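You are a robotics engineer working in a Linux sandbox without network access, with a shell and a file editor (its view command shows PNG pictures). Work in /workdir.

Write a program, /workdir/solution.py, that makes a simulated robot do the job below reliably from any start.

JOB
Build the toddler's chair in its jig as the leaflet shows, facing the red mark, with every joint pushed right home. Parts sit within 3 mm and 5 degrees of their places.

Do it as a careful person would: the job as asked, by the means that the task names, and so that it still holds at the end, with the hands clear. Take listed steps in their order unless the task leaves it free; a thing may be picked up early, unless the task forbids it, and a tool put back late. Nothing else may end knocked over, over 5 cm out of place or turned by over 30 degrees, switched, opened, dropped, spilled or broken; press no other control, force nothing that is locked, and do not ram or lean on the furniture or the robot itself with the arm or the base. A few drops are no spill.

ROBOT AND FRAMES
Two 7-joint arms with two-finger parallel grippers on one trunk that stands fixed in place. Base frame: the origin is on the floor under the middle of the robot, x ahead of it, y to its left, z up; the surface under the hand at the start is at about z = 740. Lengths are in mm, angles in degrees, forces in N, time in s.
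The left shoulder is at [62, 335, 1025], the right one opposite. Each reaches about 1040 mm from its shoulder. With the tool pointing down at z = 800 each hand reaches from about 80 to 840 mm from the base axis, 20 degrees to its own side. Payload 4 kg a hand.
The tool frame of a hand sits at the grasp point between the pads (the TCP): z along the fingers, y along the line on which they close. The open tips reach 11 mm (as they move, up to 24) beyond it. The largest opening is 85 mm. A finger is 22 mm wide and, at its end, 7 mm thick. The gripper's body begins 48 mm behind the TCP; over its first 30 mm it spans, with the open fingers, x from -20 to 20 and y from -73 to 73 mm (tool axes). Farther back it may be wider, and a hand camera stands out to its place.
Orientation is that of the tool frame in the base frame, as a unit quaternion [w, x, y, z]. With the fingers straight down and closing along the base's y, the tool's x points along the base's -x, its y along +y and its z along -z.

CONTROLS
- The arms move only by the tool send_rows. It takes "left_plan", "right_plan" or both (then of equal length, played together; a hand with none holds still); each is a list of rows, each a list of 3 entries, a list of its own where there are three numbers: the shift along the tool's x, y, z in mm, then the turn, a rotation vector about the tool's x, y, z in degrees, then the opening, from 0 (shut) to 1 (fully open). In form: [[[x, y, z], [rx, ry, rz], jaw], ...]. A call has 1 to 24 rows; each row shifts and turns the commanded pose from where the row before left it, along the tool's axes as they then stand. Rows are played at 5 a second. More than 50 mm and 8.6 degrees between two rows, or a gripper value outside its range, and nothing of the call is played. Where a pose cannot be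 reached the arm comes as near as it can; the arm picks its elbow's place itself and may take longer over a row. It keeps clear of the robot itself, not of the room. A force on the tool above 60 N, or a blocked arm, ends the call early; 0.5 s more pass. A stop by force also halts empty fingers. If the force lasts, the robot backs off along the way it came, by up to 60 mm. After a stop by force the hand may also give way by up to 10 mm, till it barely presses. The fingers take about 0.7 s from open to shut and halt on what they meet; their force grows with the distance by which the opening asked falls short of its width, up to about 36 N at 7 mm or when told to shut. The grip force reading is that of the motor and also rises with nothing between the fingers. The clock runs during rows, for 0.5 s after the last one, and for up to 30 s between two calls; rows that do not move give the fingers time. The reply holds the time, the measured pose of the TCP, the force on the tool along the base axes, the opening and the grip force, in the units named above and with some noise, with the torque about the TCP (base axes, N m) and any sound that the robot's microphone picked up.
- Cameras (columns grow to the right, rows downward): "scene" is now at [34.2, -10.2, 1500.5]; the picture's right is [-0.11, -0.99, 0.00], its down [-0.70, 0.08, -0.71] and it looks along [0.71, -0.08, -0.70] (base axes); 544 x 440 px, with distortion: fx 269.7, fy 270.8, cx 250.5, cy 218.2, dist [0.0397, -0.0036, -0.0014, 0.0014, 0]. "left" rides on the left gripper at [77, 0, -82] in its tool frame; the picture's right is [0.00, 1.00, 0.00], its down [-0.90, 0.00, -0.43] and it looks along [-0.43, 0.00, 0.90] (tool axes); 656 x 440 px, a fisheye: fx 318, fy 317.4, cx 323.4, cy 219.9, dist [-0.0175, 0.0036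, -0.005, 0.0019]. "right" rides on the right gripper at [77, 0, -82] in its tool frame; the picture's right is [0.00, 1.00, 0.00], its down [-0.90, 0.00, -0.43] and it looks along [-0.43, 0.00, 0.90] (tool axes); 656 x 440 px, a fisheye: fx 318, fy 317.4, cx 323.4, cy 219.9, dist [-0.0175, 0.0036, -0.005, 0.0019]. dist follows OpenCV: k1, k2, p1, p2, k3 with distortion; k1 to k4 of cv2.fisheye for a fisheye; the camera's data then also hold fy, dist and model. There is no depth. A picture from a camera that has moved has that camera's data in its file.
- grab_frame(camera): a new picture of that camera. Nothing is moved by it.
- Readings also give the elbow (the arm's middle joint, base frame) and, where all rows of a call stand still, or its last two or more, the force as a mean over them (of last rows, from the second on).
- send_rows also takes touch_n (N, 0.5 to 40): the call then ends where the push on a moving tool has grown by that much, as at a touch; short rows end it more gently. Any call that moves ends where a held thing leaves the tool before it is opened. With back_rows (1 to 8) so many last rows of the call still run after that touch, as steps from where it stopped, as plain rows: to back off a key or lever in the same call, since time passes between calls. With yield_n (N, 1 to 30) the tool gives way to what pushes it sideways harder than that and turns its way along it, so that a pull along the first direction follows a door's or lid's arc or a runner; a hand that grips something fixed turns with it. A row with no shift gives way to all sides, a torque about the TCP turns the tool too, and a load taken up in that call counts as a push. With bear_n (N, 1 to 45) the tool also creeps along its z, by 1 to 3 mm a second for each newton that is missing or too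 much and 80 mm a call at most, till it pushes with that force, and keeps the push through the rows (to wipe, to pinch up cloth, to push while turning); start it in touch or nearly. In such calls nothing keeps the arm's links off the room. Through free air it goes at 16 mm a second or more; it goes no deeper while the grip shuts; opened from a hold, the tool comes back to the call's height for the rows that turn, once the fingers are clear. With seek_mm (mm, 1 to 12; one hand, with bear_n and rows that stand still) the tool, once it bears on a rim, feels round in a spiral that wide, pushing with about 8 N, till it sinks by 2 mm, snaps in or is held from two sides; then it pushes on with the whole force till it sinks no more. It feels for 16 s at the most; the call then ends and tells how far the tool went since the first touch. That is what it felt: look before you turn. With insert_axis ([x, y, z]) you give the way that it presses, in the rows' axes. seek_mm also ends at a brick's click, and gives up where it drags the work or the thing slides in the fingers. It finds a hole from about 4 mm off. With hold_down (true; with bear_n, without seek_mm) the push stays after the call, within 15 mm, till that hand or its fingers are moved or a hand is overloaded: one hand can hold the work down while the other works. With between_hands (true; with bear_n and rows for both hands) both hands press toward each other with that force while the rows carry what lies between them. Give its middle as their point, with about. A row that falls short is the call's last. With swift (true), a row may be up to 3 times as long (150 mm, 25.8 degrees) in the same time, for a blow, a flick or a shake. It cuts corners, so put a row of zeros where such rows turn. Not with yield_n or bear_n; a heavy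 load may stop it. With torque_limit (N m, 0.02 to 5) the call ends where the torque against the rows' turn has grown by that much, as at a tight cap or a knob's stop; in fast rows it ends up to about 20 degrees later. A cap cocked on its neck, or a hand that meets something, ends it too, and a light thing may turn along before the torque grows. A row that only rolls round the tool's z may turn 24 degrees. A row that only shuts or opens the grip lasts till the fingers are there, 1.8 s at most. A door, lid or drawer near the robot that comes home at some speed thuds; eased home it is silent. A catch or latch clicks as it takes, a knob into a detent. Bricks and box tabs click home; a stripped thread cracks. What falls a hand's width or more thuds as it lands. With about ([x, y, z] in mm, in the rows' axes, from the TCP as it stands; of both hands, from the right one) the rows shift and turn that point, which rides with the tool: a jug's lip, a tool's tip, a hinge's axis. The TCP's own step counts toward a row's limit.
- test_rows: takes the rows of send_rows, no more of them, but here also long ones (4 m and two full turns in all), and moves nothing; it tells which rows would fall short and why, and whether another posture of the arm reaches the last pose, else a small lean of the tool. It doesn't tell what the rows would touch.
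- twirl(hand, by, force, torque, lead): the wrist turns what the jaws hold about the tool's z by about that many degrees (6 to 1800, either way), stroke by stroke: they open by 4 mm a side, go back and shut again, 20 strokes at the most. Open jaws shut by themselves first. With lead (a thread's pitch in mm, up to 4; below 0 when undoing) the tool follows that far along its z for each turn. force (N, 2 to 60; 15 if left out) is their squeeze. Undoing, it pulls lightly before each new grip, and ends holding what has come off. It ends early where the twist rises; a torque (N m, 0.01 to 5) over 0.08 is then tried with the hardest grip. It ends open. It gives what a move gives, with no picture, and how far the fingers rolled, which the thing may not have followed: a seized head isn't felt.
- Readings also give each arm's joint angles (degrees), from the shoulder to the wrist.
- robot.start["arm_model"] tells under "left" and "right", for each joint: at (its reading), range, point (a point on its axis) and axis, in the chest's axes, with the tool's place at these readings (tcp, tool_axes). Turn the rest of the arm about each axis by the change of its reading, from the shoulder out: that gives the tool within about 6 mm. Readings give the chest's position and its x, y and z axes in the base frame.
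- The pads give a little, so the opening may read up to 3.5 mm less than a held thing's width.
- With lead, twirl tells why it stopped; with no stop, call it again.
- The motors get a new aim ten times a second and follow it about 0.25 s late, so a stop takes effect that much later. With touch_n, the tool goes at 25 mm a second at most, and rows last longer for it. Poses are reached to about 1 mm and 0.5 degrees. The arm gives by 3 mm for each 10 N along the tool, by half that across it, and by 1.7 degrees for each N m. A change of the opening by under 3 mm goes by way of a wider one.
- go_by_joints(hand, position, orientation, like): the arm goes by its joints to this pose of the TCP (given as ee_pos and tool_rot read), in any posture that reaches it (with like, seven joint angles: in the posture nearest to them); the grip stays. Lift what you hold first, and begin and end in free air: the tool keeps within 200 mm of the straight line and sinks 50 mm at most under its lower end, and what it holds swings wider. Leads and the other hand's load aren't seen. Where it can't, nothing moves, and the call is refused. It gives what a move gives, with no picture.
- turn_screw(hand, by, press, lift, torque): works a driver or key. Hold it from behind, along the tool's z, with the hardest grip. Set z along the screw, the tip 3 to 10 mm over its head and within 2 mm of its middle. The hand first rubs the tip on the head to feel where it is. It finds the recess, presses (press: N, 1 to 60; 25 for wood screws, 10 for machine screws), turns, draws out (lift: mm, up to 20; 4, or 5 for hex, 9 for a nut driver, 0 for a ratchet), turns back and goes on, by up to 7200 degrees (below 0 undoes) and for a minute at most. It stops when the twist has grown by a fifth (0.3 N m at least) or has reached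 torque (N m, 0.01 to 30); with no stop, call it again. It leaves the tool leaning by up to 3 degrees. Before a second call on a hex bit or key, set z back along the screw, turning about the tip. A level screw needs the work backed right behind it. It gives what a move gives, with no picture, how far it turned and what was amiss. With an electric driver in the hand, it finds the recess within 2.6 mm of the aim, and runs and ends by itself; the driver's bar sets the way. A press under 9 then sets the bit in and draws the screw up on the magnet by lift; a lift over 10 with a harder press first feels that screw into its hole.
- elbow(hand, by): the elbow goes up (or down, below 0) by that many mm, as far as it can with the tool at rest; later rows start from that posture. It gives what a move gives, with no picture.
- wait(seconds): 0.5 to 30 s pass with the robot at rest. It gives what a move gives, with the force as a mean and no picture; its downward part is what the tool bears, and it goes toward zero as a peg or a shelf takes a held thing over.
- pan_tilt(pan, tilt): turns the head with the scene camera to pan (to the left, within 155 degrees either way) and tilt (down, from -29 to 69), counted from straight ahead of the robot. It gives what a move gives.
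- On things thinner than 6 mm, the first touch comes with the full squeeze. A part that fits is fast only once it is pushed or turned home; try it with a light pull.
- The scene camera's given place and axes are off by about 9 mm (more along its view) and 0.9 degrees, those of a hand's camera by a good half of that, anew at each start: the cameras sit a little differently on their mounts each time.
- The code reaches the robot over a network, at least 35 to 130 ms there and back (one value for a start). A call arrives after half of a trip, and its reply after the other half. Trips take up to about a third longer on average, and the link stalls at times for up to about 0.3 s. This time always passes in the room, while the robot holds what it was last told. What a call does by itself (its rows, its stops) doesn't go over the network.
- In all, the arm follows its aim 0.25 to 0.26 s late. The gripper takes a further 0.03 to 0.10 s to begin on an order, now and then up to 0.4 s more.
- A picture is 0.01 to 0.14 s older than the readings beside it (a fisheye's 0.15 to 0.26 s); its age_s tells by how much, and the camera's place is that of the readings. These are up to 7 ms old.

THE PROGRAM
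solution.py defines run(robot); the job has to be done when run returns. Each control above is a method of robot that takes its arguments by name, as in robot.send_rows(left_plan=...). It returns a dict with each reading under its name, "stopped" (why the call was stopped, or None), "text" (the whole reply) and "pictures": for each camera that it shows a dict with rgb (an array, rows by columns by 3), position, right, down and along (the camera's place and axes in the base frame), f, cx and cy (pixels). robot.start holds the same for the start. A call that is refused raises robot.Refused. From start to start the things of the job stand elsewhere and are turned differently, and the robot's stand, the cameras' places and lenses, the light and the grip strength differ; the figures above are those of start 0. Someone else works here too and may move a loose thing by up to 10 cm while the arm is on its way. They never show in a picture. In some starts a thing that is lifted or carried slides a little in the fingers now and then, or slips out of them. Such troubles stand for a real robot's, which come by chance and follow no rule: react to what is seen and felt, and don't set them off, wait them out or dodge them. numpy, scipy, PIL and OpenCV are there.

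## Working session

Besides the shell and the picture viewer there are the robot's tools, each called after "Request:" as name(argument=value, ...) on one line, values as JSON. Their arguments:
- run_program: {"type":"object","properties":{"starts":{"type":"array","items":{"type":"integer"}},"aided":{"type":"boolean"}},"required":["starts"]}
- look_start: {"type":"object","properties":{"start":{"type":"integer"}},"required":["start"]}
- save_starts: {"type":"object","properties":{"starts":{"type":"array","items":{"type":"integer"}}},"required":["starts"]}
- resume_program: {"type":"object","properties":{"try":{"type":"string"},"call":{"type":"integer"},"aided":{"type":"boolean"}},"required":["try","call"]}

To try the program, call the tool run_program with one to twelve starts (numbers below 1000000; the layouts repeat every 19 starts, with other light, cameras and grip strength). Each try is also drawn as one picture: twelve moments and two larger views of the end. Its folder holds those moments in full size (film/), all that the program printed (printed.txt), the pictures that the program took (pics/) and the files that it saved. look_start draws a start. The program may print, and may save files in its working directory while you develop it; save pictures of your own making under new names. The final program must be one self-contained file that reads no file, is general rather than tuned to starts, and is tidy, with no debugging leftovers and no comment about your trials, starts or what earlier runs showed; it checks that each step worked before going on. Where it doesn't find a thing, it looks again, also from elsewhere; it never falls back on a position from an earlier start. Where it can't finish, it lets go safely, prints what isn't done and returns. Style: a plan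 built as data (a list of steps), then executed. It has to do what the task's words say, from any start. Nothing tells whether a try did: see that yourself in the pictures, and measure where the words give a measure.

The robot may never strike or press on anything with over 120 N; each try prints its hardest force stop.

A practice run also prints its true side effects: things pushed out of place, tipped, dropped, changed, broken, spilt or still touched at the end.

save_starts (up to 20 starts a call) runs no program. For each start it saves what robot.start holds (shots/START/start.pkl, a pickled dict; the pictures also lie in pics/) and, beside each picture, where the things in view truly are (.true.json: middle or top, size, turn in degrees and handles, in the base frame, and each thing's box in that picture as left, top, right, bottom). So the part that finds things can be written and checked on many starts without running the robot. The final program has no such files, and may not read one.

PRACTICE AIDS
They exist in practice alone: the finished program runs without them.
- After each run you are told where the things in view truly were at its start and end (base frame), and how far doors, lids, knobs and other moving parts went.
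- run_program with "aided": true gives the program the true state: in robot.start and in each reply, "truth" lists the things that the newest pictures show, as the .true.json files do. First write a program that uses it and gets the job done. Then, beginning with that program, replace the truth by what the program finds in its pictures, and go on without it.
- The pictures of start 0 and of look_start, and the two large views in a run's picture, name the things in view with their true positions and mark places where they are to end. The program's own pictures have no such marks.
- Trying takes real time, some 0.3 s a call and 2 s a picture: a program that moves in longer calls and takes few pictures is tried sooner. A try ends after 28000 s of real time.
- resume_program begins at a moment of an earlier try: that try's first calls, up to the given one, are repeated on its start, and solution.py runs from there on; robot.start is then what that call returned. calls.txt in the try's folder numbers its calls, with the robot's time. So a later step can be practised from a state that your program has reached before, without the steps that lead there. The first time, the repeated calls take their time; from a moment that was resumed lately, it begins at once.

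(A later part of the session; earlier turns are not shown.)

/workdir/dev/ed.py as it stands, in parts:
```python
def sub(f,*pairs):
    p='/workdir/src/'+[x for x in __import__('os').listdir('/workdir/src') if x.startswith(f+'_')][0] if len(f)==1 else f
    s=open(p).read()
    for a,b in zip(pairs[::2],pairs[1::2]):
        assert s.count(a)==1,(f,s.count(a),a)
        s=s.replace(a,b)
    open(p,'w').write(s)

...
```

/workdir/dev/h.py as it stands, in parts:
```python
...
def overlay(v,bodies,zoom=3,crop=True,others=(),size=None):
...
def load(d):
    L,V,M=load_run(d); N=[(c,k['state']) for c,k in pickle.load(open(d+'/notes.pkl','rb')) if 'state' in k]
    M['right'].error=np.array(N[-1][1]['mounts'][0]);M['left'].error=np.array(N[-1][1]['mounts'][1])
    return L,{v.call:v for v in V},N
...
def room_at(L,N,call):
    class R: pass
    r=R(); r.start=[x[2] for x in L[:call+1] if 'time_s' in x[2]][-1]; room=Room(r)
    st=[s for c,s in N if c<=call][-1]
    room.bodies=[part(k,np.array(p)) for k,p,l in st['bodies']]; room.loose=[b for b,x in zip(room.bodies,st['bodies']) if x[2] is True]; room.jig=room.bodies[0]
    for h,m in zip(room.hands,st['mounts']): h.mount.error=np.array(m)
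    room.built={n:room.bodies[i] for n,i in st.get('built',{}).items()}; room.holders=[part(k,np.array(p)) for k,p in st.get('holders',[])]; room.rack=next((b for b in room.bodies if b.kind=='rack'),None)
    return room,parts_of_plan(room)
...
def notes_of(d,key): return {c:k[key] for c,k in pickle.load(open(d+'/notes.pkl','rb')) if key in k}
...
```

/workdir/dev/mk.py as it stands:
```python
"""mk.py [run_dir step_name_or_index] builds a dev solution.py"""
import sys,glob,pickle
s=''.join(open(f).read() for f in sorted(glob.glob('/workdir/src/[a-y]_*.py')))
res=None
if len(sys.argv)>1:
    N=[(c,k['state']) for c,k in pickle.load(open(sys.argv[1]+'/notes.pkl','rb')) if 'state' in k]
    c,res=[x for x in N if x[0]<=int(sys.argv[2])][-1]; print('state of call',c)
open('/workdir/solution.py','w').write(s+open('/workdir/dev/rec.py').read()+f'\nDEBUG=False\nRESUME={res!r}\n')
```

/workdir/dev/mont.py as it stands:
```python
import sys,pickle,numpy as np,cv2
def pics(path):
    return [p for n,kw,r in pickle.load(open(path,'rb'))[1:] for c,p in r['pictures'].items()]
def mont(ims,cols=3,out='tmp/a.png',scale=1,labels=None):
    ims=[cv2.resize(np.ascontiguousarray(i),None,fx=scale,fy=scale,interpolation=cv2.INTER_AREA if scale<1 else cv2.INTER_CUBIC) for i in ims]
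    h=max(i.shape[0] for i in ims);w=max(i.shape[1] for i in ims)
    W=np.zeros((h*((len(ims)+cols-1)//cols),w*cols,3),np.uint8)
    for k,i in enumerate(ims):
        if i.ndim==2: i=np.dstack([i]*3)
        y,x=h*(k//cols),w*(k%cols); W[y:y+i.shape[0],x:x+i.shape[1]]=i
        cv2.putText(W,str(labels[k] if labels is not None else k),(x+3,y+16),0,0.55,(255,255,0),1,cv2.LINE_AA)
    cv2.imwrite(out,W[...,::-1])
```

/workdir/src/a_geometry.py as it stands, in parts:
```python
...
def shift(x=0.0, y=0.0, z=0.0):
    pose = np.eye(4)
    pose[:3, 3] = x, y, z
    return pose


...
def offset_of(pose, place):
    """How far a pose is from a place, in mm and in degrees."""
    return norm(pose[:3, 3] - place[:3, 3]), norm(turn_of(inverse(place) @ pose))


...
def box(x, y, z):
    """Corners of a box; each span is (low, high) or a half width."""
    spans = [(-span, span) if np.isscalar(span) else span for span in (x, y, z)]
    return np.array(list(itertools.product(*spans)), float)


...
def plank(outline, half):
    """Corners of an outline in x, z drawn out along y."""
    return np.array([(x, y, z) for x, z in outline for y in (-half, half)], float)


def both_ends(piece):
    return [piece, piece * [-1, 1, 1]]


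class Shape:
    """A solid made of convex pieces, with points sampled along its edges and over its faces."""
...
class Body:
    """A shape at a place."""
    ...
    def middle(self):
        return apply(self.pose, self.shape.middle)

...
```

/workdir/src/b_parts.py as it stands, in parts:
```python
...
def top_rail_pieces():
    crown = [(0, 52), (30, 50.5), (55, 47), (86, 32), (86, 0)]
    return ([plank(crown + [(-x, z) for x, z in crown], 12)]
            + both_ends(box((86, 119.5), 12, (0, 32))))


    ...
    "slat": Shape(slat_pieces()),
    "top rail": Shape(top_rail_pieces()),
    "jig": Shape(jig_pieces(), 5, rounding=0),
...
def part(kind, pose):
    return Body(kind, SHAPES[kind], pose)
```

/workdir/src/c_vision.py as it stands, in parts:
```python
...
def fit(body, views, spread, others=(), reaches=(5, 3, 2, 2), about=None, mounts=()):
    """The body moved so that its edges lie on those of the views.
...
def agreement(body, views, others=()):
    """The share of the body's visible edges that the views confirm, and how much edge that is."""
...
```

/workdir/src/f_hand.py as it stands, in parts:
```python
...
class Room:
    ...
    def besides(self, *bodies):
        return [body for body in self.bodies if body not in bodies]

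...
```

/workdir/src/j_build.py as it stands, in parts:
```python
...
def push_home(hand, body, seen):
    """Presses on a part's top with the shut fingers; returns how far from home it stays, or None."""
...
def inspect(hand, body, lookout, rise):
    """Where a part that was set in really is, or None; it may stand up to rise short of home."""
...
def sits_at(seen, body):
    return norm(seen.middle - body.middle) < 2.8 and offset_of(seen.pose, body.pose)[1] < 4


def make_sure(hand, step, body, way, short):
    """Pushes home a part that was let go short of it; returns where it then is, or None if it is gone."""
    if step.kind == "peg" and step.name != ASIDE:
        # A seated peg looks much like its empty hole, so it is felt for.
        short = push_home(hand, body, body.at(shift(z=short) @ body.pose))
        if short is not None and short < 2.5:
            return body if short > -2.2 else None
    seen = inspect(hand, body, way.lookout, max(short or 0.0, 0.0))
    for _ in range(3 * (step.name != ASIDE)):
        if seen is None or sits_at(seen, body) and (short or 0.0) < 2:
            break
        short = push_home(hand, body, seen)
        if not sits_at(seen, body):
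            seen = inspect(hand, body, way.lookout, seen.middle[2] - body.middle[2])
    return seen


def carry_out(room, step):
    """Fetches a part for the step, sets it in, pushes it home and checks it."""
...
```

```bash
cd /workdir; cat src/c_vision.py; cat dev/h.py
```

```text
# ---------------------------------------------------------------------------- seeing

CAMERA = shift(77, 0, -82) @ turn(y=-25.47)
MOUNT_SPREAD = [6, 6, 12, 1, 1, 1]


def finger_reach(opening):
    """How far the finger tips stand beyond the TCP."""
    return float(np.interp(opening, [0, 25, 50, 70, 85], [24.3, 24.0, 21.0, 16.5, 11.0]))


def finger_pieces(opening):
    """Pad, knuckle and linkage of both fingers, and the palm, in the tool frame."""
    half, tip = opening / 2, finger_reach(opening)
    elbow_y, elbow_z = (np.interp(opening, [0, 85], ends) for ends in ([64, 73], [-68, -92]))
    linkage = np.vstack([box(17, (half + 3, half + 32), (tip - 52, tip - 45)),
                         box(20, (5, 20), (-85, -70)), box(17, (20, elbow_y), (elbow_z - 5, elbow_z + 5))])
    side = [box(11, (half, half + 7), (tip - 38, tip)),
            box(8, (half + 6, half + 14), (tip - 38, tip - 6)),
            box(14, (half + 1, half + 18), (tip - 50, tip - 38)), linkage]
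    return side + [piece * [1, -1, 1] for piece in side] + [box(20, 25, (-100, -49))]


@functools.cache
def finger_shape(opening, spacing=6):
    return Shape(finger_pieces(opening), spacing)


def sample(image, pixels):
    """The image read between its pixels; zero outside."""
    flat = np.asarray(pixels, np.float32).reshape(-1, 2)
    padded = np.resize(flat, (-(-len(flat) // 512) or 1, 512, 2))
    values = cv2.remap(image, padded, None, cv2.INTER_LINEAR)
    return values.reshape(-1, *image.shape[2:])[:len(flat)].reshape(*pixels.shape[:-1], *image.shape[2:])


def edge_field(tone):
    """Edge strength from 0 to 1, times the cosine and sine of twice the edge's direction."""
    gx, gy = (cv2.Scharr(tone, -1, *order, scale=1 / 32) for order in ((1, 0), (0, 1)))
    xx, yy, xy = (gx * gx).sum(2), (gy * gy).sum(2), (gx * gy).sum(2)
    return np.dstack([xx - yy, 2 * xy]) / (xx + yy + 0.05 ** 2)[..., None]


class Mount:
    """The error of a hand camera's given place, as a shift and turn in its own axes."""

    def __init__(self):
        self.error = np.zeros(6)


class View:
    """One picture of a hand's fisheye camera."""

    def __init__(self, picture, mount, tool, opening):
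        self.mount, self.tool = mount, tool
        self.blockers = [Body("fingers", finger_shape(round(opening)), tool)]
        self.given = tool @ CAMERA
        axes = np.transpose([picture["right"], picture["down"], picture["along"]])
        self.given[:3, :3] = Rotation.from_matrix(axes).as_matrix()
        self.focal = np.array([picture["f"], picture["fy"]])
        self.centre = np.array([picture["cx"], picture["cy"]])
        self.lens = np.r_[picture["dist"][::-1], 1.0]
        self.rgb = picture["rgb"]
        self.size = np.array(self.rgb.shape[1::-1])
        red, green, blue = cv2.split(np.log(cv2.GaussianBlur(self.rgb.astype(np.float32), (0, 0), 0.7) + 60))
        self.tone = np.dstack([0.45 * red + 0.85 * green + 0.2 * blue, red - blue, 1.5 * (red - green)])
        self._edges = {}

    @property
    def pose(self):
        return self.given @ nudge(self.mount.error)

    @property
    def eye(self):
        return self.pose[:3, 3]

    def project(self, points):
        seen = apply(inverse(self.pose), points)
        off_axis = np.hypot(seen[..., 0], seen[..., 1]) + 1e-9
        angle = np.minimum(np.arctan2(off_axis, seen[..., 2]), 1.5)
        scale = angle * np.polyval(self.lens, angle * angle) / off_axis
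        return seen[..., :2] * scale[..., None] * self.focal + self.centre

    def within(self, pixels, margin=4):
        return (((pixels > margin) & (pixels < self.size - 1 - margin)).all(-1)
                & (norm(pixels - self.centre, axis=-1) < self.size[0] / 2 - margin))

    def sees(self, points, bodies=()):
        """Which points are in the picture and hidden neither by the hands nor by the bodies."""
        seen, eye = self.within(self.project(points)), self.eye
        for body in [*bodies, *self.blockers]:
            if seen.any():
                seen[seen] = ~body.hides(eye, points[seen])
        return seen

    def cover(self, bodies):
        """For each pixel, the top of the highest piece of the bodies that it shows; zero if none."""
        tops = np.zeros(self.size[::-1], np.float32)
        for piece in pieces_of(bodies):
            pixels = self.project((piece[:, None] + piece).reshape(-1, 3) / 2)
            if self.within(pixels, -40).any():
                cv2.fillConvexPoly(tops, cv2.convexHull(pixels.astype(np.int32)), piece[:, 2].max())
        return tops

    def clear(self):
        """One where the picture shows the room, zero on the fingers and beyond the lens."""
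        pixels = np.stack(np.meshgrid(*map(np.arange, self.size)), -1)
        return cv2.erode(np.float32(self.within(pixels) & (self.cover(self.blockers) == 0)), np.ones((9, 9)))

    def tint(self):
        """Red over green and red over blue, as logarithms, beyond the grey of the table."""
        rgb = cv2.GaussianBlur(self.rgb.astype(np.float32), (0, 0), 0.8) + 8
        tint = np.log(rgb[..., :1] / rgb[..., 1:])
        lit = tint[(self.clear > 0) & (abs(rgb.mean(2) - 140) < 95)]
        grey = np.median(lit[lit[:, 1] <= np.median(lit[:, 1])], axis=0)
        return tint - np.minimum(grey, np.float32([0.22, 0.45]))

    def wood(self):
        """From zero to one, how much each pixel has the colour of the chair's parts."""
        return np.clip((self.tint[..., 0] + self.tint[..., 1] / 2 - 0.25) / 0.35, 0, 1)

    def red(self):
        return np.clip((self.tint[..., 0] - 0.6 * self.tint[..., 1] - 0.1) / 0.15, 0, 1)

    def edges(self, blur):
        if blur not in self._edges:
            self._edges[blur] = cv2.GaussianBlur(edge_field(self.tone), (0, 0), blur)
        return self._edges[blur]


class Outline:
    """The edges of a body that one view should show."""

    def __init__(self, view, body, others=()):
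        shape, axes = body.shape, body.pose[:3, :3]
        points = apply(body.pose, shape.edge_points)
        rays = unit(points - view.eye) @ axes
        sideways = np.cross(rays, shape.edge_along)
        grazing, half_sine = (unit(sideways) * shape.edge_out).sum(1), np.sin(np.radians(shape.edge_angle / 2))
        contour = (shape.edge_angle < 180) & (abs(grazing) > half_sine)
        use = (contour | (abs(shape.edge_angle - 180) > 60)) & (norm(sideways, axis=1) > 0.25)
        use[use] = view.sees(points[use], [body, *others])
        self.view, self.contour = view, contour[use]
        # Outer edges are rounded, so they show a little inside the shape.
        outward = np.where(contour[:, None], unit(sideways) * np.sign(grazing)[:, None], shape.edge_out)
        inset = (shape.edge_angle < 180)[:, None] * (outward - shape.edge_out / np.maximum(half_sine, 0.5)[:, None])
        self.points, self.along = (shape.edge_points + shape.rounding * inset)[use], shape.edge_along[use]
        # Foreshortened and distant edges count for less, and so do mere creases.
        pixels_per_mm = view.focal[0] / norm(points - view.eye, axis=1)
        self.weight = (np.minimum(norm(sideways, axis=1) * pixels_per_mm, 2.0) * np.where(contour, 1.0, 0.5))[use]
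        # Edges right before the lens are matched in coarser steps than pixels.
        self.stride = np.maximum(pixels_per_mm[use, None] / 3, 1.0)

    def drawn(self, poses):
        """Pixels of the edge points and the normals there, for one pose or a stack of them."""
        axes, place = np.swapaxes(poses[..., :3, :3], -1, -2), poses[..., None, :3, 3]
        pixels = self.view.project(self.points @ axes + place)
        tangent = unit(self.view.project((self.points + 0.5 * self.along) @ axes + place) - pixels)
        return pixels, tangent[..., ::-1] * [1, -1]

    def support(self, poses, blur):
        """How well each edge point lies on an edge of the picture, from -1 to 1."""
        pixels, normal = self.drawn(poses)
        edges = sample(self.view.edges(blur), pixels)
        nx, ny = normal[..., 0], normal[..., 1]
        return edges[..., 0] * (nx * nx - ny * ny) + edges[..., 1] * 2 * nx * ny

    def match(self, pose, reach):
        """Finds the picture's edge beside each edge point, within reach pixels."""
        pixels, normal = self.drawn(pose)
        step, self.normal = normal * self.stride, normal / self.stride
        offsets = np.arange(-reach - 1, reach + 1.01, 0.5)
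        line = pixels[:, None] + offsets[:, None] * step[:, None]
        tangent = step[:, None, ::-1] * [1, -1]
        profile = sum(sample(self.view.tone, line + k * tangent) for k in (-1.5, 0, 1.5)) / 3
        slope = norm(profile[:, 2:] - profile[:, :-2], axis=2)
        before, here, after, offsets = slope[:, :-2], slope[:, 1:-1], slope[:, 2:], offsets[2:-2]
        peaks = (here >= before) & (here > after) & self.view.within(line[:, 2:-2], 2)
        merit = peaks * here / (here + 0.15) * np.exp(-(offsets / reach) ** 2)
        best = np.arange(len(pixels)), merit.argmax(1)
        before, here, after = before[best], here[best], after[best]
        between = np.clip(0.25 * (after - before) / (2 * here - before - after + 1e-9), -0.5, 0.5)
        self.found = pixels + (offsets[best[1]] + between)[:, None] * step
        self.trust = peaks[best] * here ** 2 / (here ** 2 + 0.05 ** 2)

    def misses(self, pose):
        return ((self.view.project(apply(pose, self.points)) - self.found) * self.normal).sum(1)


def fit(body, views, spread, others=(), reaches=(5, 3, 2, 2), about=None, mounts=()):
    """The body moved so that its edges lie on those of the views.

    spread is how far it may be expected to shift and turn in the frame about (by default the base
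    axes at its middle). The errors of the given camera mounts are fitted along with it.
    """
    about = shift(*body.middle) if about is None else about
    spread = np.r_[spread, np.tile(MOUNT_SPREAD, len(mounts))] + 1e-4
    state = np.concatenate([np.zeros(6)] + [mount.error for mount in mounts])

    def adopt(values):
        for i, mount in enumerate(mounts, 1):
            mount.error = values[6 * i:6 * i + 6].copy()
        return about @ nudge(values[:6]) @ inverse(about) @ body.pose

    def misses(values):
        pose = adopt(values)
        return np.concatenate([outline.misses(pose) for outline in outlines])

    for i, reach in enumerate(reaches):
        pose = adopt(state)
        if i % 2 == 0:
            outlines = outlines_of(body.at(pose), views, others)
        if not outlines:
            break
        for outline in outlines:
            outline.match(pose, reach)
        weight = np.concatenate([outline.weight * outline.trust for outline in outlines]) / 2
        miss = misses(state)
        slopes = np.transpose([(misses(state + 0.01 * step) - miss) / 0.01 for step in np.eye(len(state))])
        change = np.zeros(len(state))
        for scale in (0.5 * reach, 0.35 * reach, 0.25 * reach):
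            weighted = slopes.T * weight / (1 + ((miss + slopes @ change) / scale) ** 2)
            change = -np.linalg.solve(weighted @ slopes + np.diag(spread ** -2),
                                      weighted @ miss + state / spread ** 2)
        state = state + change
    return body.at(adopt(state))


def outlines_of(body, views, others=()):
    outlines = [Outline(view, body, others) for view in views]
    return [outline for outline in outlines if len(outline.points) > 5]


def agreement(body, views, others=()):
    """The share of the body's visible edges that the views confirm, and how much edge that is."""
    hits = total = 0.0
    for outline in outlines_of(body, views, others):
        outline.match(body.pose, 2)
        close = np.exp(-(outline.misses(body.pose) / 1.2) ** 2)
        hits += (outline.weight * outline.trust * close).sum()
        total += outline.weight.sum()
    return hits / (total + 5), total


def evidence(body, views, others=(), chance=0.35):
    """Above zero where the views confirm more of the body's edges than chance would."""
    share, amount = agreement(body, views, others)
    return (share - chance) * amount


def lengthwise(body, views, others, reach):
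    """The body, or the body moved along its length if the views show its ends clearly better there."""
    merits = {}
    for coarse in 15 * np.arange(-(reach // 15), reach // 15 + 1):
        offsets = coarse + np.arange(-7.5, 7.5, 0.75)
        poses = np.array([body.pose @ shift(offset) for offset in offsets])
        outlines = outlines_of(body.at(body.pose @ shift(coarse)), views, others)
        ends = [(outline.support(poses, 1.0) - 0.2) @ (outline.weight * (1 - outline.along[:, 0] ** 2))
                for outline in outlines]
        merits.update(zip(offsets, sum(ends) + 9 * (abs(offsets) < 4)))
    best = max(merits, key=merits.get)
    if abs(best) < 4 or body.kind in SQUARE:
        return body
    note('LENGTHWISE', body.kind, best, merits[best], merits[0.0])
    return fit(body.at(body.pose @ shift(best)), views, [1] * 6, others)


def settle(body, views, spread, others=(), about=None, tries=250):
    """A random search within spread for the pose with most edge support, as a start for fit."""
    chance = np.random.default_rng(1)
    about = shift(*body.middle) if about is None else about
    best = np.zeros((1, 6))
    start = inverse(about) @ body.pose
    for blur, share in ((3.0, 1.0), (2.0, 0.4), (1.2, 0.15)):
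        outlines = outlines_of(body.at(about @ nudge(best[0]) @ start), views, others)
        if not outlines:
            break
        trials = np.resize(best, (tries, 6)) + chance.uniform(-share, share, (tries, 6)) * spread
        trials = np.vstack([best, trials])
        poses = np.tile(np.eye(4), (len(trials), 1, 1))
        poses[:, :3, :3] = Rotation.from_rotvec(np.radians(trials[:, 3:])).as_matrix()
        poses[:, :3, 3] = trials[:, :3]
        merit = sum(outline.support(about @ poses @ start, blur) @ outline.weight for outline in outlines)
        best = trials[np.argsort(-merit)[:8]]
    return body.at(about @ nudge(best[0]) @ start)


import glob,pickle,time,sys,os
for f in sorted(glob.glob('/workdir/src/[a-y]_*.py')): exec(compile(open(f).read(),f,'exec'))
exec(open('/workdir/dev/mont.py').read())
np.set_printoptions(precision=2,suppress=True,linewidth=160)
def tool_of(r,h):
    q=r[h+'_tool_rot'];T=shift(*r[h+'_ee_pos']);T[:3,:3]=Rotation.from_quat([*q[1:],q[0]]).as_matrix();return T
def load_views(path,mounts):
    V=[];last=None
    for n,kw,r in pickle.load(open(path,'rb')):
        if 'time_s' in r: last=r
        if n=='start': continue
        for c,p in r.get('pictures',{}).items():
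            if c=='scene': continue
            v=View(p,mounts[c],tool_of(last,c),last[c+'_opening']); v.hand=c; v.reading=last; v.truth=r.get('truth'); V.append(v)
    return V
def overlay(v,bodies,zoom=3,crop=True,others=(),size=None):
    im=cv2.resize(v.rgb,None,fx=zoom,fy=zoom,interpolation=cv2.INTER_CUBIC);A=[]
    for b in bodies:
        o=Outline(v,b,[x for x in [*bodies,*others] if x is not b])
        if not len(o.points): continue
        px,_=o.drawn(b.pose);px=(px+.5)*zoom-.5;A.append(px)
        for p,c in zip(px,o.contour): cv2.circle(im,(int(round(p[0])),int(round(p[1]))),1 if zoom>1.5 else 0,(0,255,255) if c else (255,0,255),-1)
    if crop and A:
        A=np.vstack(A);lo=np.maximum(A.min(0)-8*zoom,0).astype(int);hi=(A.max(0)+8*zoom).astype(int);im=im[lo[1]:hi[1],lo[0]:hi[0]]
        if im.shape[0]>im.shape[1]: im=np.rot90(im)
    if size:
        k=min(size[0]/im.shape[1],size[1]/im.shape[0]); im=cv2.resize(np.ascontiguousarray(im),None,fx=k,fy=k,interpolation=cv2.INTER_AREA)
    return im
def B(kind,x,y,z,yaw): return Body(kind,SHAPES[kind],shift(x,y,z)@turn(z=yaw))
def desc(b): return f"{b.kind} {b.pose[:3,3]} yaw {np.degrees(np.arctan2(b.pose[1,0],b.pose[0,0])):.2f} lean {lean_of(b.pose):.2f}"
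def dimfit(make,d0,pose,views,others=(),spread=(3,3,0,0,0,2),its=4):
    """fits dimensions by moving the sampled edge points with the nearest corners"""
    from scipy.optimize import minimize
    d=np.array(d0,float);b=Body('x',Shape(make(*d)),pose)
    def sc(d,b):
        bb=Body('x',Shape(make(*d)),b.pose);bb=fit(bb,views,spread,others,reaches=(2,2));return agreement(bb,views,others)[0],bb
    best,b=sc(d,b)
    for st in (1,0.5,0.25)[:its]:
        for i in range(len(d)):
            for sg in (1,-1):
                moved=False
                while True:
                    e=d.copy();e[i]+=sg*st;s,bb=sc(e,b)
                    if s>best: best,b,d,moved=s,bb,e,True
                    else: break
                if moved: break
    print('dims',d,'score',round(best,3),desc(b));return b
import json
NAMES={'slotted leg':'leg','plain rail':'plain rail','pinned rail':'pinned rail','seat board':'board','square peg':'peg','grooved post':'post'}
def truth_bodies(things): return [B(NAMES[t['name']],*t['centre'][:2],t['foot_top_z'][0],t['yaw']) for t in things]
def start_truth(s):
    seen={}
    for f in glob.glob(f'/workdir/shots/{s}/pics/*.true.json'):
        for t in json.load(open(f))['things']: seen[(t['name'],tuple(t['centre']))]=t
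    return truth_bodies(seen.values())
def start_views(s):
    st=pickle.load(open(f'/workdir/shots/{s}/start.pkl','rb'))
    return [View(st['pictures'][h],Mount(),tool_of(st,h),85) for h in ('left','right')]
def load_run(d,mounts=None):
    """log, views (each with .call) of a recorded try"""
    mounts=mounts or {'left':Mount(),'right':Mount()}
    L=pickle.load(open(d+'/log.pkl','rb'));files={c:sorted(glob.glob(f'{d}/pics/*_{c}.png'),key=lambda f:int(os.path.basename(f).split('_')[0])) for c in ('left','right','scene')}
    V=[]
    for i,(n,kw,r) in enumerate(L):
        if 'time_s' in r: last=r
        for c,p in r.get('pictures',{}).items():
            f=files[c].pop(0)
            if c=='scene': continue
            p=dict(p,rgb=cv2.imread(f)[...,::-1].copy())
            v=View(p,mounts[c],tool_of(last,c),min(85,max(0,last[c+'_opening']))); v.hand=c; v.reading=last; v.truth=r.get('truth'); v.call=i; v.tool=tool_of(last,c); V.append(v)
    return L,V,mounts
def load_cal(s):
    cal=pickle.load(open('/workdir/tmp/cal.pkl','rb'))
    d=[d for d in cal if d.endswith(f'start{s}')][0]
    L,V,M=load_run('/workdir/'+d)
    for h in M: M[h].error=cal[d][1][h]
    return L,V,Body('jig',SHAPES['jig'],cal[d][0])
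DEBUG=False
def fake_room(s):
    class R: pass
    r=R(); r.start=pickle.load(open(f'/workdir/shots/{s}/start.pkl','rb')); room=Room(r)
    room.bodies=[part(k,p) for k,p in pickle.load(open(f'/workdir/tmp/kit{s}.pkl','rb'))]
    room.jig=jig=room.bodies[0]; T=start_truth(s)
    if s in (6,14): room.bodies=[b for b in room.bodies if b.kind!='leaflet']+[part('leaflet',jig.pose@shift(280,200))]
    for b in room.bodies:
        if b.kind=='post': b.pose=min(T,key=lambda x:norm(x.middle-b.middle)).pose
    room.loose=[b for b in room.bodies if b.kind in HOLDS]
    return room,parts_of_plan(room)
def cdesc(c): return f"{c.hand.name[0]} s{slant_of(c.pick.tool):.0f}/{slant_of(c.put.tool):.0f} r{c.skew[0]},{c.skew[1]} g{c.grasp.cost} e{c.put.tool[2,3]-(c.step.place@c.grasp.pose)[2,3]:.0f}"
def plan_view(bodies,k=0.5,marks=()):
    im=np.full((int(850*k),int(1300*k),3),255,np.uint8)
    P=lambda p:np.stack([(600-p[...,1])*k,(1130-p[...,0])*k],-1).astype(np.int32)
    for b in bodies:
        for pc in b.shape.pieces: cv2.polylines(im,[cv2.convexHull(P(apply(b.pose,pc)))],True,(200,100,0) if b.kind in HOLDS else (0,0,160),1)
    for sd in (1,-1): cv2.circle(im,tuple(map(int,P(shoulder_of(sd)))),int(728*k),(0,200,0),1)
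    for m in marks: cv2.circle(im,tuple(map(int,P(np.array(m)))),5,(255,0,0),-1)
    return im
def load(d):
    L,V,M=load_run(d); N=[(c,k['state']) for c,k in pickle.load(open(d+'/notes.pkl','rb')) if 'state' in k]
    M['right'].error=np.array(N[-1][1]['mounts'][0]);M['left'].error=np.array(N[-1][1]['mounts'][1])
    return L,{v.call:v for v in V},N
NAMES.update({'ladder slat':'slat','arched top rail':'top rail'})
def room_at(L,N,call):
    class R: pass
    r=R(); r.start=[x[2] for x in L[:call+1] if 'time_s' in x[2]][-1]; room=Room(r)
    st=[s for c,s in N if c<=call][-1]
    room.bodies=[part(k,np.array(p)) for k,p,l in st['bodies']]; room.loose=[b for b,x in zip(room.bodies,st['bodies']) if x[2] is True]; room.jig=room.bodies[0]
    for h,m in zip(room.hands,st['mounts']): h.mount.error=np.array(m)
    room.built={n:room.bodies[i] for n,i in st.get('built',{}).items()}; room.holders=[part(k,np.array(p)) for k,p in st.get('holders',[])]; room.rack=next((b for b in room.bodies if b.kind=='rack'),None)
    return room,parts_of_plan(room)
def note(*a,**k): print(*a)
def off(a, b): return np.r_[a[:3, 3] - b[:3, 3], b[:3,:3] @ turn_of(inverse(b) @ a)]
def drop_case(n,kinds=None):
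    global STATES
    if 'STATES' not in globals(): STATES=pickle.load(open('/workdir/tmp/states.pkl','rb'))
    g=np.random.default_rng(n); s=n%19; k=g.choice([i for i,st in enumerate(PLAN) if not kinds or st.kind in kinds])
    room,steps=fake_room(s); bs,i,H=STATES[s][k]
    room.bodies=[part(a,p) for a,p,l in bs]; room.loose=[b for b,x in zip(room.bodies,bs) if x[2]]; room.jig=room.bodies[0]; room.holders=[part(*h) for h in H]
    room.built=dict(enumerate(b for b in room.besides(*room.loose) if b.kind in HOLDS))
    b=room.bodies[i]; st=steps[k]; room.remove(b); R=Relief(room.bodies,2000)
    while True:
        share=0 if g.random()<0.5 else g.random()
        xy=(b.middle+share*(part(st.kind,st.place).middle-b.middle))[:2]+g.normal(0,70 if b.kind in SQUARE else 35,2)
        yaw=g.uniform(0,360) if b.kind in SQUARE else np.degrees(np.arctan2(b.pose[1,0],b.pose[0,0]))+g.normal(0,20)
        roll=0 if b.kind=='board' or 'rail' in b.kind and g.random()<0.4 else g.choice([90,-90])
        att=turn(z=yaw)@turn(x=roll)@turn(z=90*g.integers(4)*(b.kind in SQUARE))
        c=resting(b.kind,att,TABLE_Z); c.pose=shift(*xy)@c.pose; d=R.rest(c)
        tilt=norm(turn_of(inverse(c.pose)@d.pose))
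        if tilt<(30 if b.kind!='peg' else 22) and xy[0]>room.jig.middle[0]-170 and d.middle[2]<935: break
    room.lay(d); return room,st,d,tilt
def notes_of(d,key): return {c:k[key] for c,k in pickle.load(open(d+'/notes.pkl','rb')) if key in k}
def calls(L,a,b):
    for i in range(a,b+1):
        n,kw,r=L[i]; h=kw.get('hand') or kw.get('camera') or ('left' if 'left_plan' in kw else 'right')
        if 'time_s' in r and n!='grab_frame': print(i,n[:7],h[0],round(r['time_s']),np.round(r[h+'_ee_pos']),'F',r[h+'_ft_force'],'T',r[h+'_torque'],'op',r[h+'_opening'],(r['stopped'] or '')[:70],r.get('heard') or '')
```

```bash
cd /workdir; export OMP_NUM_THREADS=1; ls runs/021_start3/pics | head -5; ls runs/021_start3/pics | wc -l; cat dev/mont.py; cat > dev/t17.py <<'E'
exec(open('/workdir/dev/h.py').read())
d='runs/021_start3'
L,V,N=load(d); print(list(V))
H=notes_of(d,'held')
ims=[]
room,_=room_at(L,N,140); b=[b for b in room.bodies if b.kind=='top rail'][0]
ims.append(overlay(V[140],[b],1,False))
for c in (152,162,168):
    k,a,s=H[c]; ims.append(overlay(V[c],[part(k,s)]+[b for b in room.bodies if b.kind=='post'],1,False))
mont(ims,2)
E
python dev/t17.py
```

```text
488_right.json
488_right.png
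492_right.json
492_right.png
501_right.json
96
import sys,pickle,numpy as np,cv2
def pics(path):
    return [p for n,kw,r in pickle.load(open(path,'rb'))[1:] for c,p in r['pictures'].items()]
def mont(ims,cols=3,out='tmp/a.png',scale=1,labels=None):
    ims=[cv2.resize(np.ascontiguousarray(i),None,fx=scale,fy=scale,interpolation=cv2.INTER_AREA if scale<1 else cv2.INTER_CUBIC) for i in ims]
    h=max(i.shape[0] for i in ims);w=max(i.shape[1] for i in ims)
    W=np.zeros((h*((len(ims)+cols-1)//cols),w*cols,3),np.uint8)
    for k,i in enumerate(ims):
        if i.ndim==2: i=np.dstack([i]*3)
        y,x=h*(k//cols),w*(k%cols); W[y:y+i.shape[0],x:x+i.shape[1]]=i
        cv2.putText(W,str(labels[k] if labels is not None else k),(x+3,y+16),0,0.55,(255,255,0),1,cv2.LINE_AA)
    cv2.imwrite(out,W[...,::-1])
[0, 4, 12, 16, 19, 22, 25, 28, 31, 40, 43, 52, 63, 72, 80, 84, 94, 105, 115, 120, 128, 136, 140, 143, 152, 158, 161, 168, 171, 180, 184, 187, 198, 202, 205, 216, 222, 225, 236, 242, 245, 248, 256, 264, 268, 276, 280, 284]Traceback (most recent call last):
  File "/workdir/dev/t17.py", line 9, in <module>
    k,a,s=H[c]; ims.append(overlay(V[c],[part(k,s)]+[b for b in room.bodies if b.kind=='post'],1,False))
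                                   ~^^^
KeyError: 162
```

```bash
cd /workdir; export OMP_NUM_THREADS=1; cat > dev/t17.py <<'E'
exec(open('/workdir/dev/h.py').read())
d='runs/021_start3'
L,V,N=load(d)
H=notes_of(d,'held')
ims=[]
room,_=room_at(L,N,140); b=[b for b in room.bodies if b.kind=='top rail'][0]
ims.append(overlay(V[136],[b],1,False))
ims.append(overlay(V[140],[b],1,False))
for c,v in ((152,152),(162,161),(168,168),(172,171)):
    k,a,s=H[c]; ims.append(overlay(V[v],[part(k,s)]+[b for b in room.bodies if b.kind=='post'],1,False))
mont(ims,2)
E
python dev/t17.py
```

```text
(no output)
```

View /workdir/tmp/a.png

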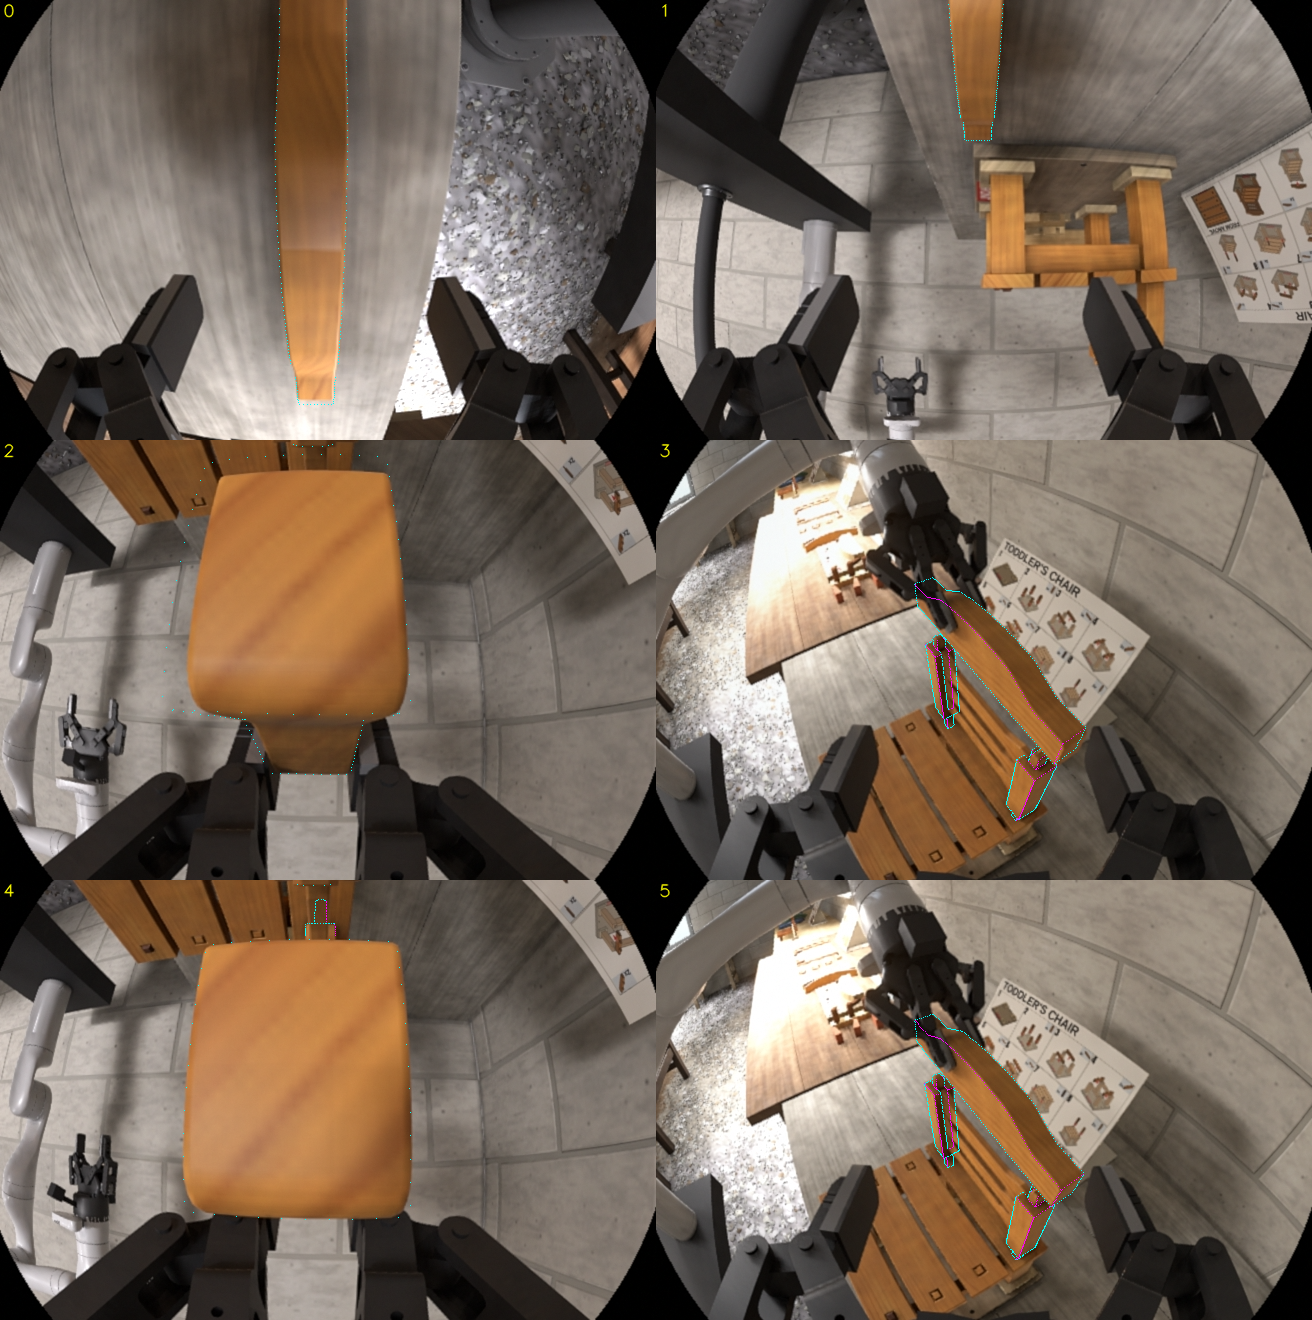

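```bash
cd /workdir; export OMP_NUM_THREADS=1; cat > dev/t17.py <<'E'
exec(open('/workdir/dev/h.py').read())
d='runs/021_start3'
L,V,N=load(d)
P=notes_of(d,'placed')
room,_=room_at(L,N,264); b=[b for b in room.bodies if b.kind=='top rail'][0]
others=room.besides(b)
def mk(h,r,e=32,w=12):
    crown = [(0, 52), (30, 50.5), (55, 47), (86, e), (86, 0)]
    return Shape([plank(crown + [(-x, z) for x, z in crown], w)]+ both_ends(box((86, h), w, (0, e))),rounding=r)
sets=[([V[c] for c in (264,280,284)],b.pose),([V[c] for c in (236,242,245,248)],P[245][2])]
for r in (1.2,2,3,4):
  for h in (117,118,119,120):
    print(r,h,[round(agreement(x:=fit(Body('t',mk(h,r),p),vs,[2]*6,others),vs,others)[0],3) for vs,p in sets])
ims=[]
for vs,p in sets:
    x=fit(part('top rail',p),vs,[2]*6,others)
    ims+=[overlay(v,[x],3,True,others,(650,400)) for v in vs]
mont(ims,2)
E
python dev/t17.py
```

```text
1.2 117 [np.float64(0.647), np.float64(0.698)]
1.2 118 [np.float64(0.672), np.float64(0.707)]
1.2 119 [np.float64(0.718), np.float64(0.698)]
1.2 120 [np.float64(0.687), np.float64(0.684)]
2 117 [np.float64(0.66), np.float64(0.686)]
2 118 [np.float64(0.684), np.float64(0.699)]
2 119 [np.float64(0.71), np.float64(0.691)]
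2 120 [np.float64(0.717), np.float64(0.676)]
3 117 [np.float64(0.608), np.float64(0.64)]
3 118 [np.float64(0.625), np.float64(0.651)]
3 119 [np.float64(0.634), np.float64(0.651)]
3 120 [np.float64(0.669), np.float64(0.637)]
4 117 [np.float64(0.541), np.float64(0.614)]
4 118 [np.float64(0.559), np.float64(0.62)]
4 119 [np.float64(0.565), np.float64(0.615)]
4 120 [np.float64(0.605), np.float64(0.606)]
```

View /workdir/tmp/a.png

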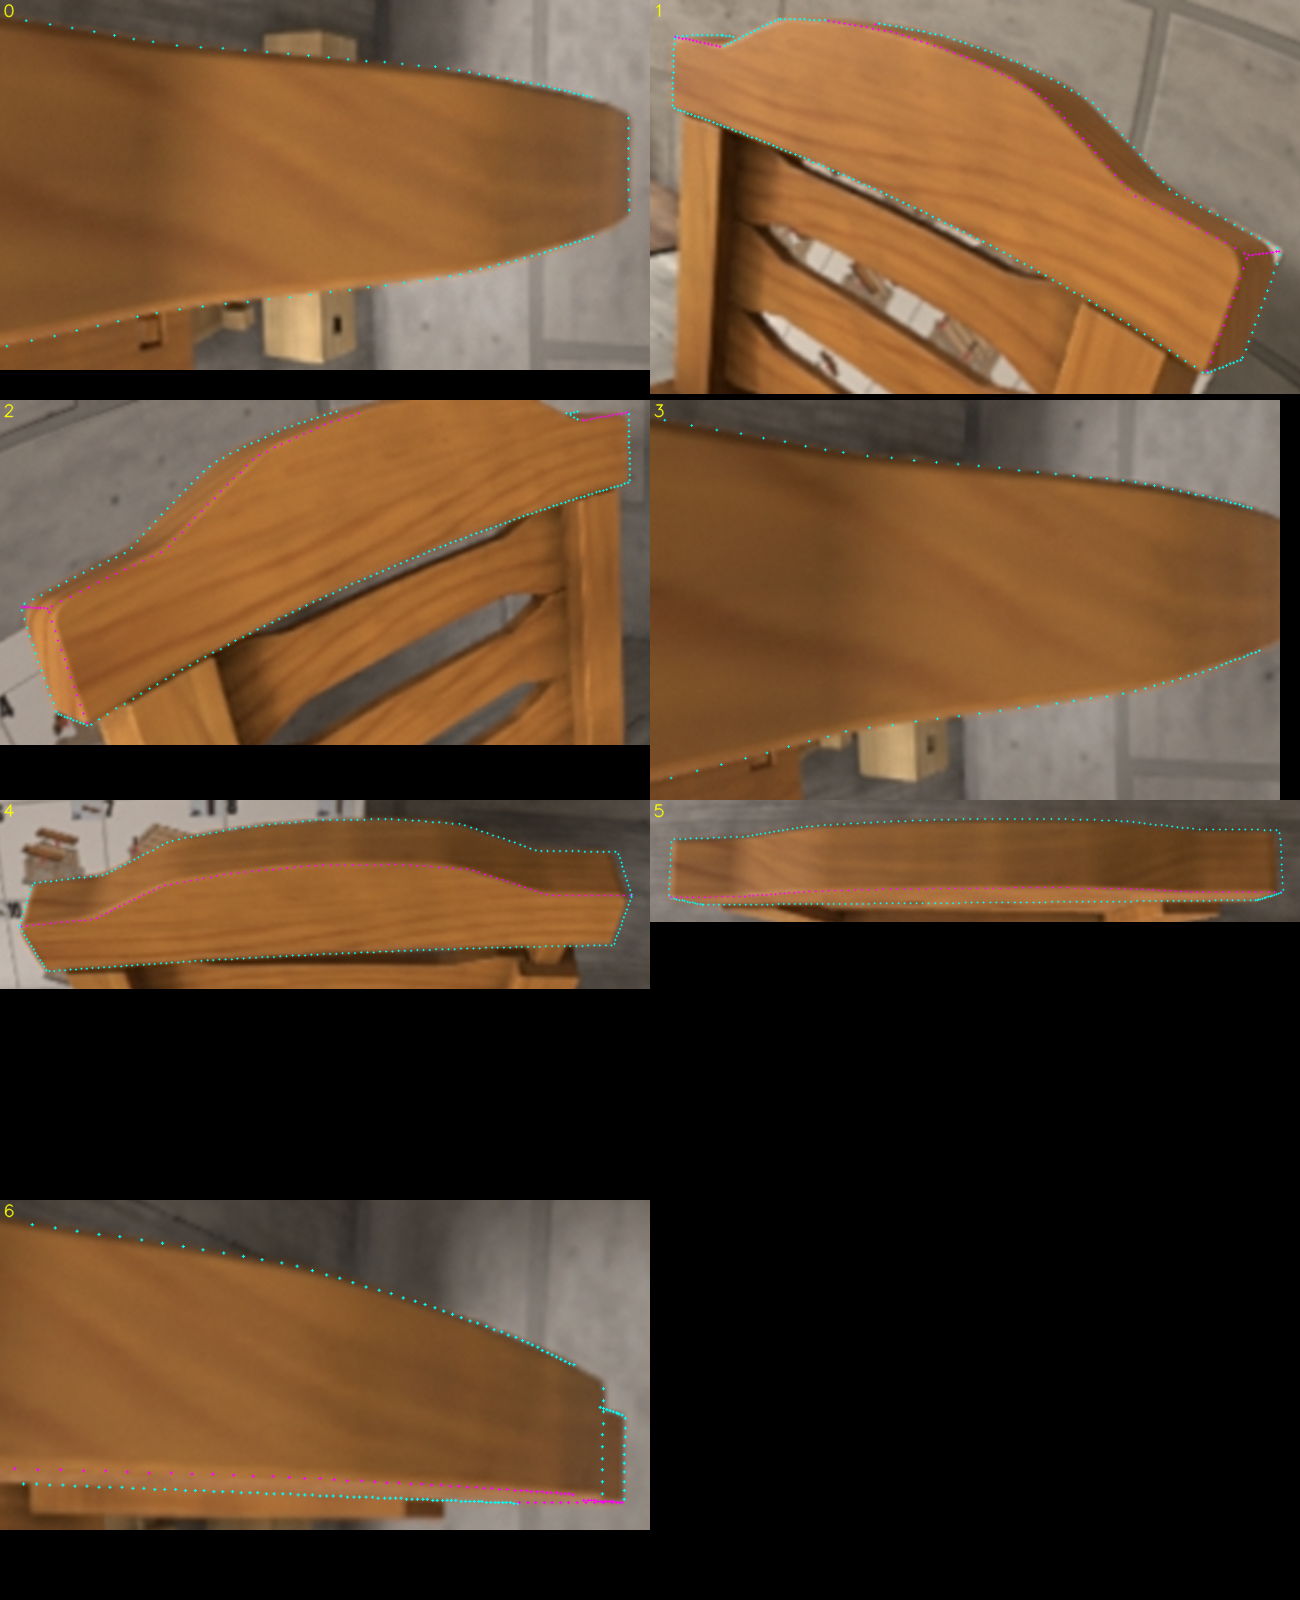

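```bash
cd /workdir; export OMP_NUM_THREADS=1; cat > dev/t17.py <<'E'
exec(open('/workdir/dev/h.py').read())
d='runs/021_start3'
L,V,N=load(d)
P=notes_of(d,'placed'); H=notes_of(d,'held')
room,_=room_at(L,N,264); b=[b for b in room.bodies if b.kind=='top rail'][0]
others=room.besides(b)
def mk(h,R,e,c0,c1,x1,c2,x2,x3,r=1.5):
    crown = [(0, c0), (x1, c1), (x2, c2), (x3, e), (x3, 0)]
    end=[(x3,0),(h,0),(h,e-R),(h-0.293*R,e-0.293*R),(h-R,e),(x3,e)]
    return Shape([plank(crown + [(-x, z) for x, z in crown], 12)]+ both_ends(plank(end,12)),rounding=r)
sets=[([V[c] for c in (264,280,284)],b.pose),([V[c] for c in (236,242,245,248)],P[245][2]),([V[c] for c in (136,140)],P[136][2]@shift(0)),([V[c] for c in (168,171)],H[172][2])]
def sc(dd):
    S=mk(*dd); return [round(agreement(x:=fit(Body('t',S,p),vs,[2]*6,others),vs,others)[0],3) for vs,p in sets]
dd=np.array([119.5,6,32,52,50.5,30,47,55,86,1.5]); best=sc(dd); print(best)
for st in (1,0.5):
  for i in range(len(dd)):
    for sg in (1,-1):
        while True:
            e=dd.copy(); e[i]+=sg*st*(0.4 if i==9 else 1); s=sc(e)
            if sum(s)>sum(best): dd,best=e,s
            else: break
print(dd,best)
E
time python dev/t17.py
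```

```text
[np.float64(0.75), np.float64(0.717), np.float64(0.843), np.float64(0.775)]
[119.5   5.   32.   52.   50.5  29.   47.   53.   87.    1.5] [np.float64(0.759), np.float64(0.721), np.float64(0.845), np.float64(0.786)]
real	0m10.002s
user	0m9.034s
sys	0m0.183s
```

```bash
cd /workdir; export OMP_NUM_THREADS=1; cat dev/ed.py; cat > tmp/e.py <<'E'
exec(open('/workdir/dev/ed.py').read())
sub('b','''    crown = [(0, 52), (30, 50.5), (55, 47), (86, 32), (86, 0)]
    return ([plank(crown + [(-x, z) for x, z in crown], 12)]
            + both_ends(box((86, 119.5), 12, (0, 32))))
''','''    crown = [(0, 52), (29, 50.5), (54, 47), (86.5, 32), (86.5, 0)]
    end = [(86.5, 0), (119.5, 0), (119.5, 26.5), (117.9, 30.4), (114, 32), (86.5, 32)]
    return [plank(crown + [(-x, z) for x, z in crown], 12)] + both_ends(plank(end, 12))
''','Shape(top_rail_pieces())','Shape(top_rail_pieces(), rounding=1.5)')
sub('j','''        short = push_home(hand, body, seen)
        if not sits_at(seen, body):
            seen = inspect(hand, body, way.lookout, seen.middle[2] - body.middle[2])
    return seen
''','''        short = push_home(hand, body, seen)
        if not sits_at(seen, body):
            before, seen = seen, inspect(hand, body, way.lookout, seen.middle[2] - body.middle[2])
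            if seen and max(offset_of(seen.pose, before.pose)) < 1.5:
                break
    return seen
''')
E
python tmp/e.py; python dev/mk.py
```

```text
def sub(f,*pairs):
    p='/workdir/src/'+[x for x in __import__('os').listdir('/workdir/src') if x.startswith(f+'_')][0] if len(f)==1 else f
    s=open(p).read()
    for a,b in zip(pairs[::2],pairs[1::2]):
        assert s.count(a)==1,(f,s.count(a),a)
        s=s.replace(a,b)
    open(p,'w').write(s)

def cut(f,a,b,new):
    """replaces from marker a up to (not including) marker b"""
    p='/workdir/src/'+[x for x in __import__('os').listdir('/workdir/src') if x.startswith(f+'_')][0]
    s=open(p).read(); assert s.count(a)==1,(f,s.count(a),a); i=s.index(a); j=s.index(b,i+1) if b else len(s)
    open(p,'w').write(s[:i]+new+s[j:])
```

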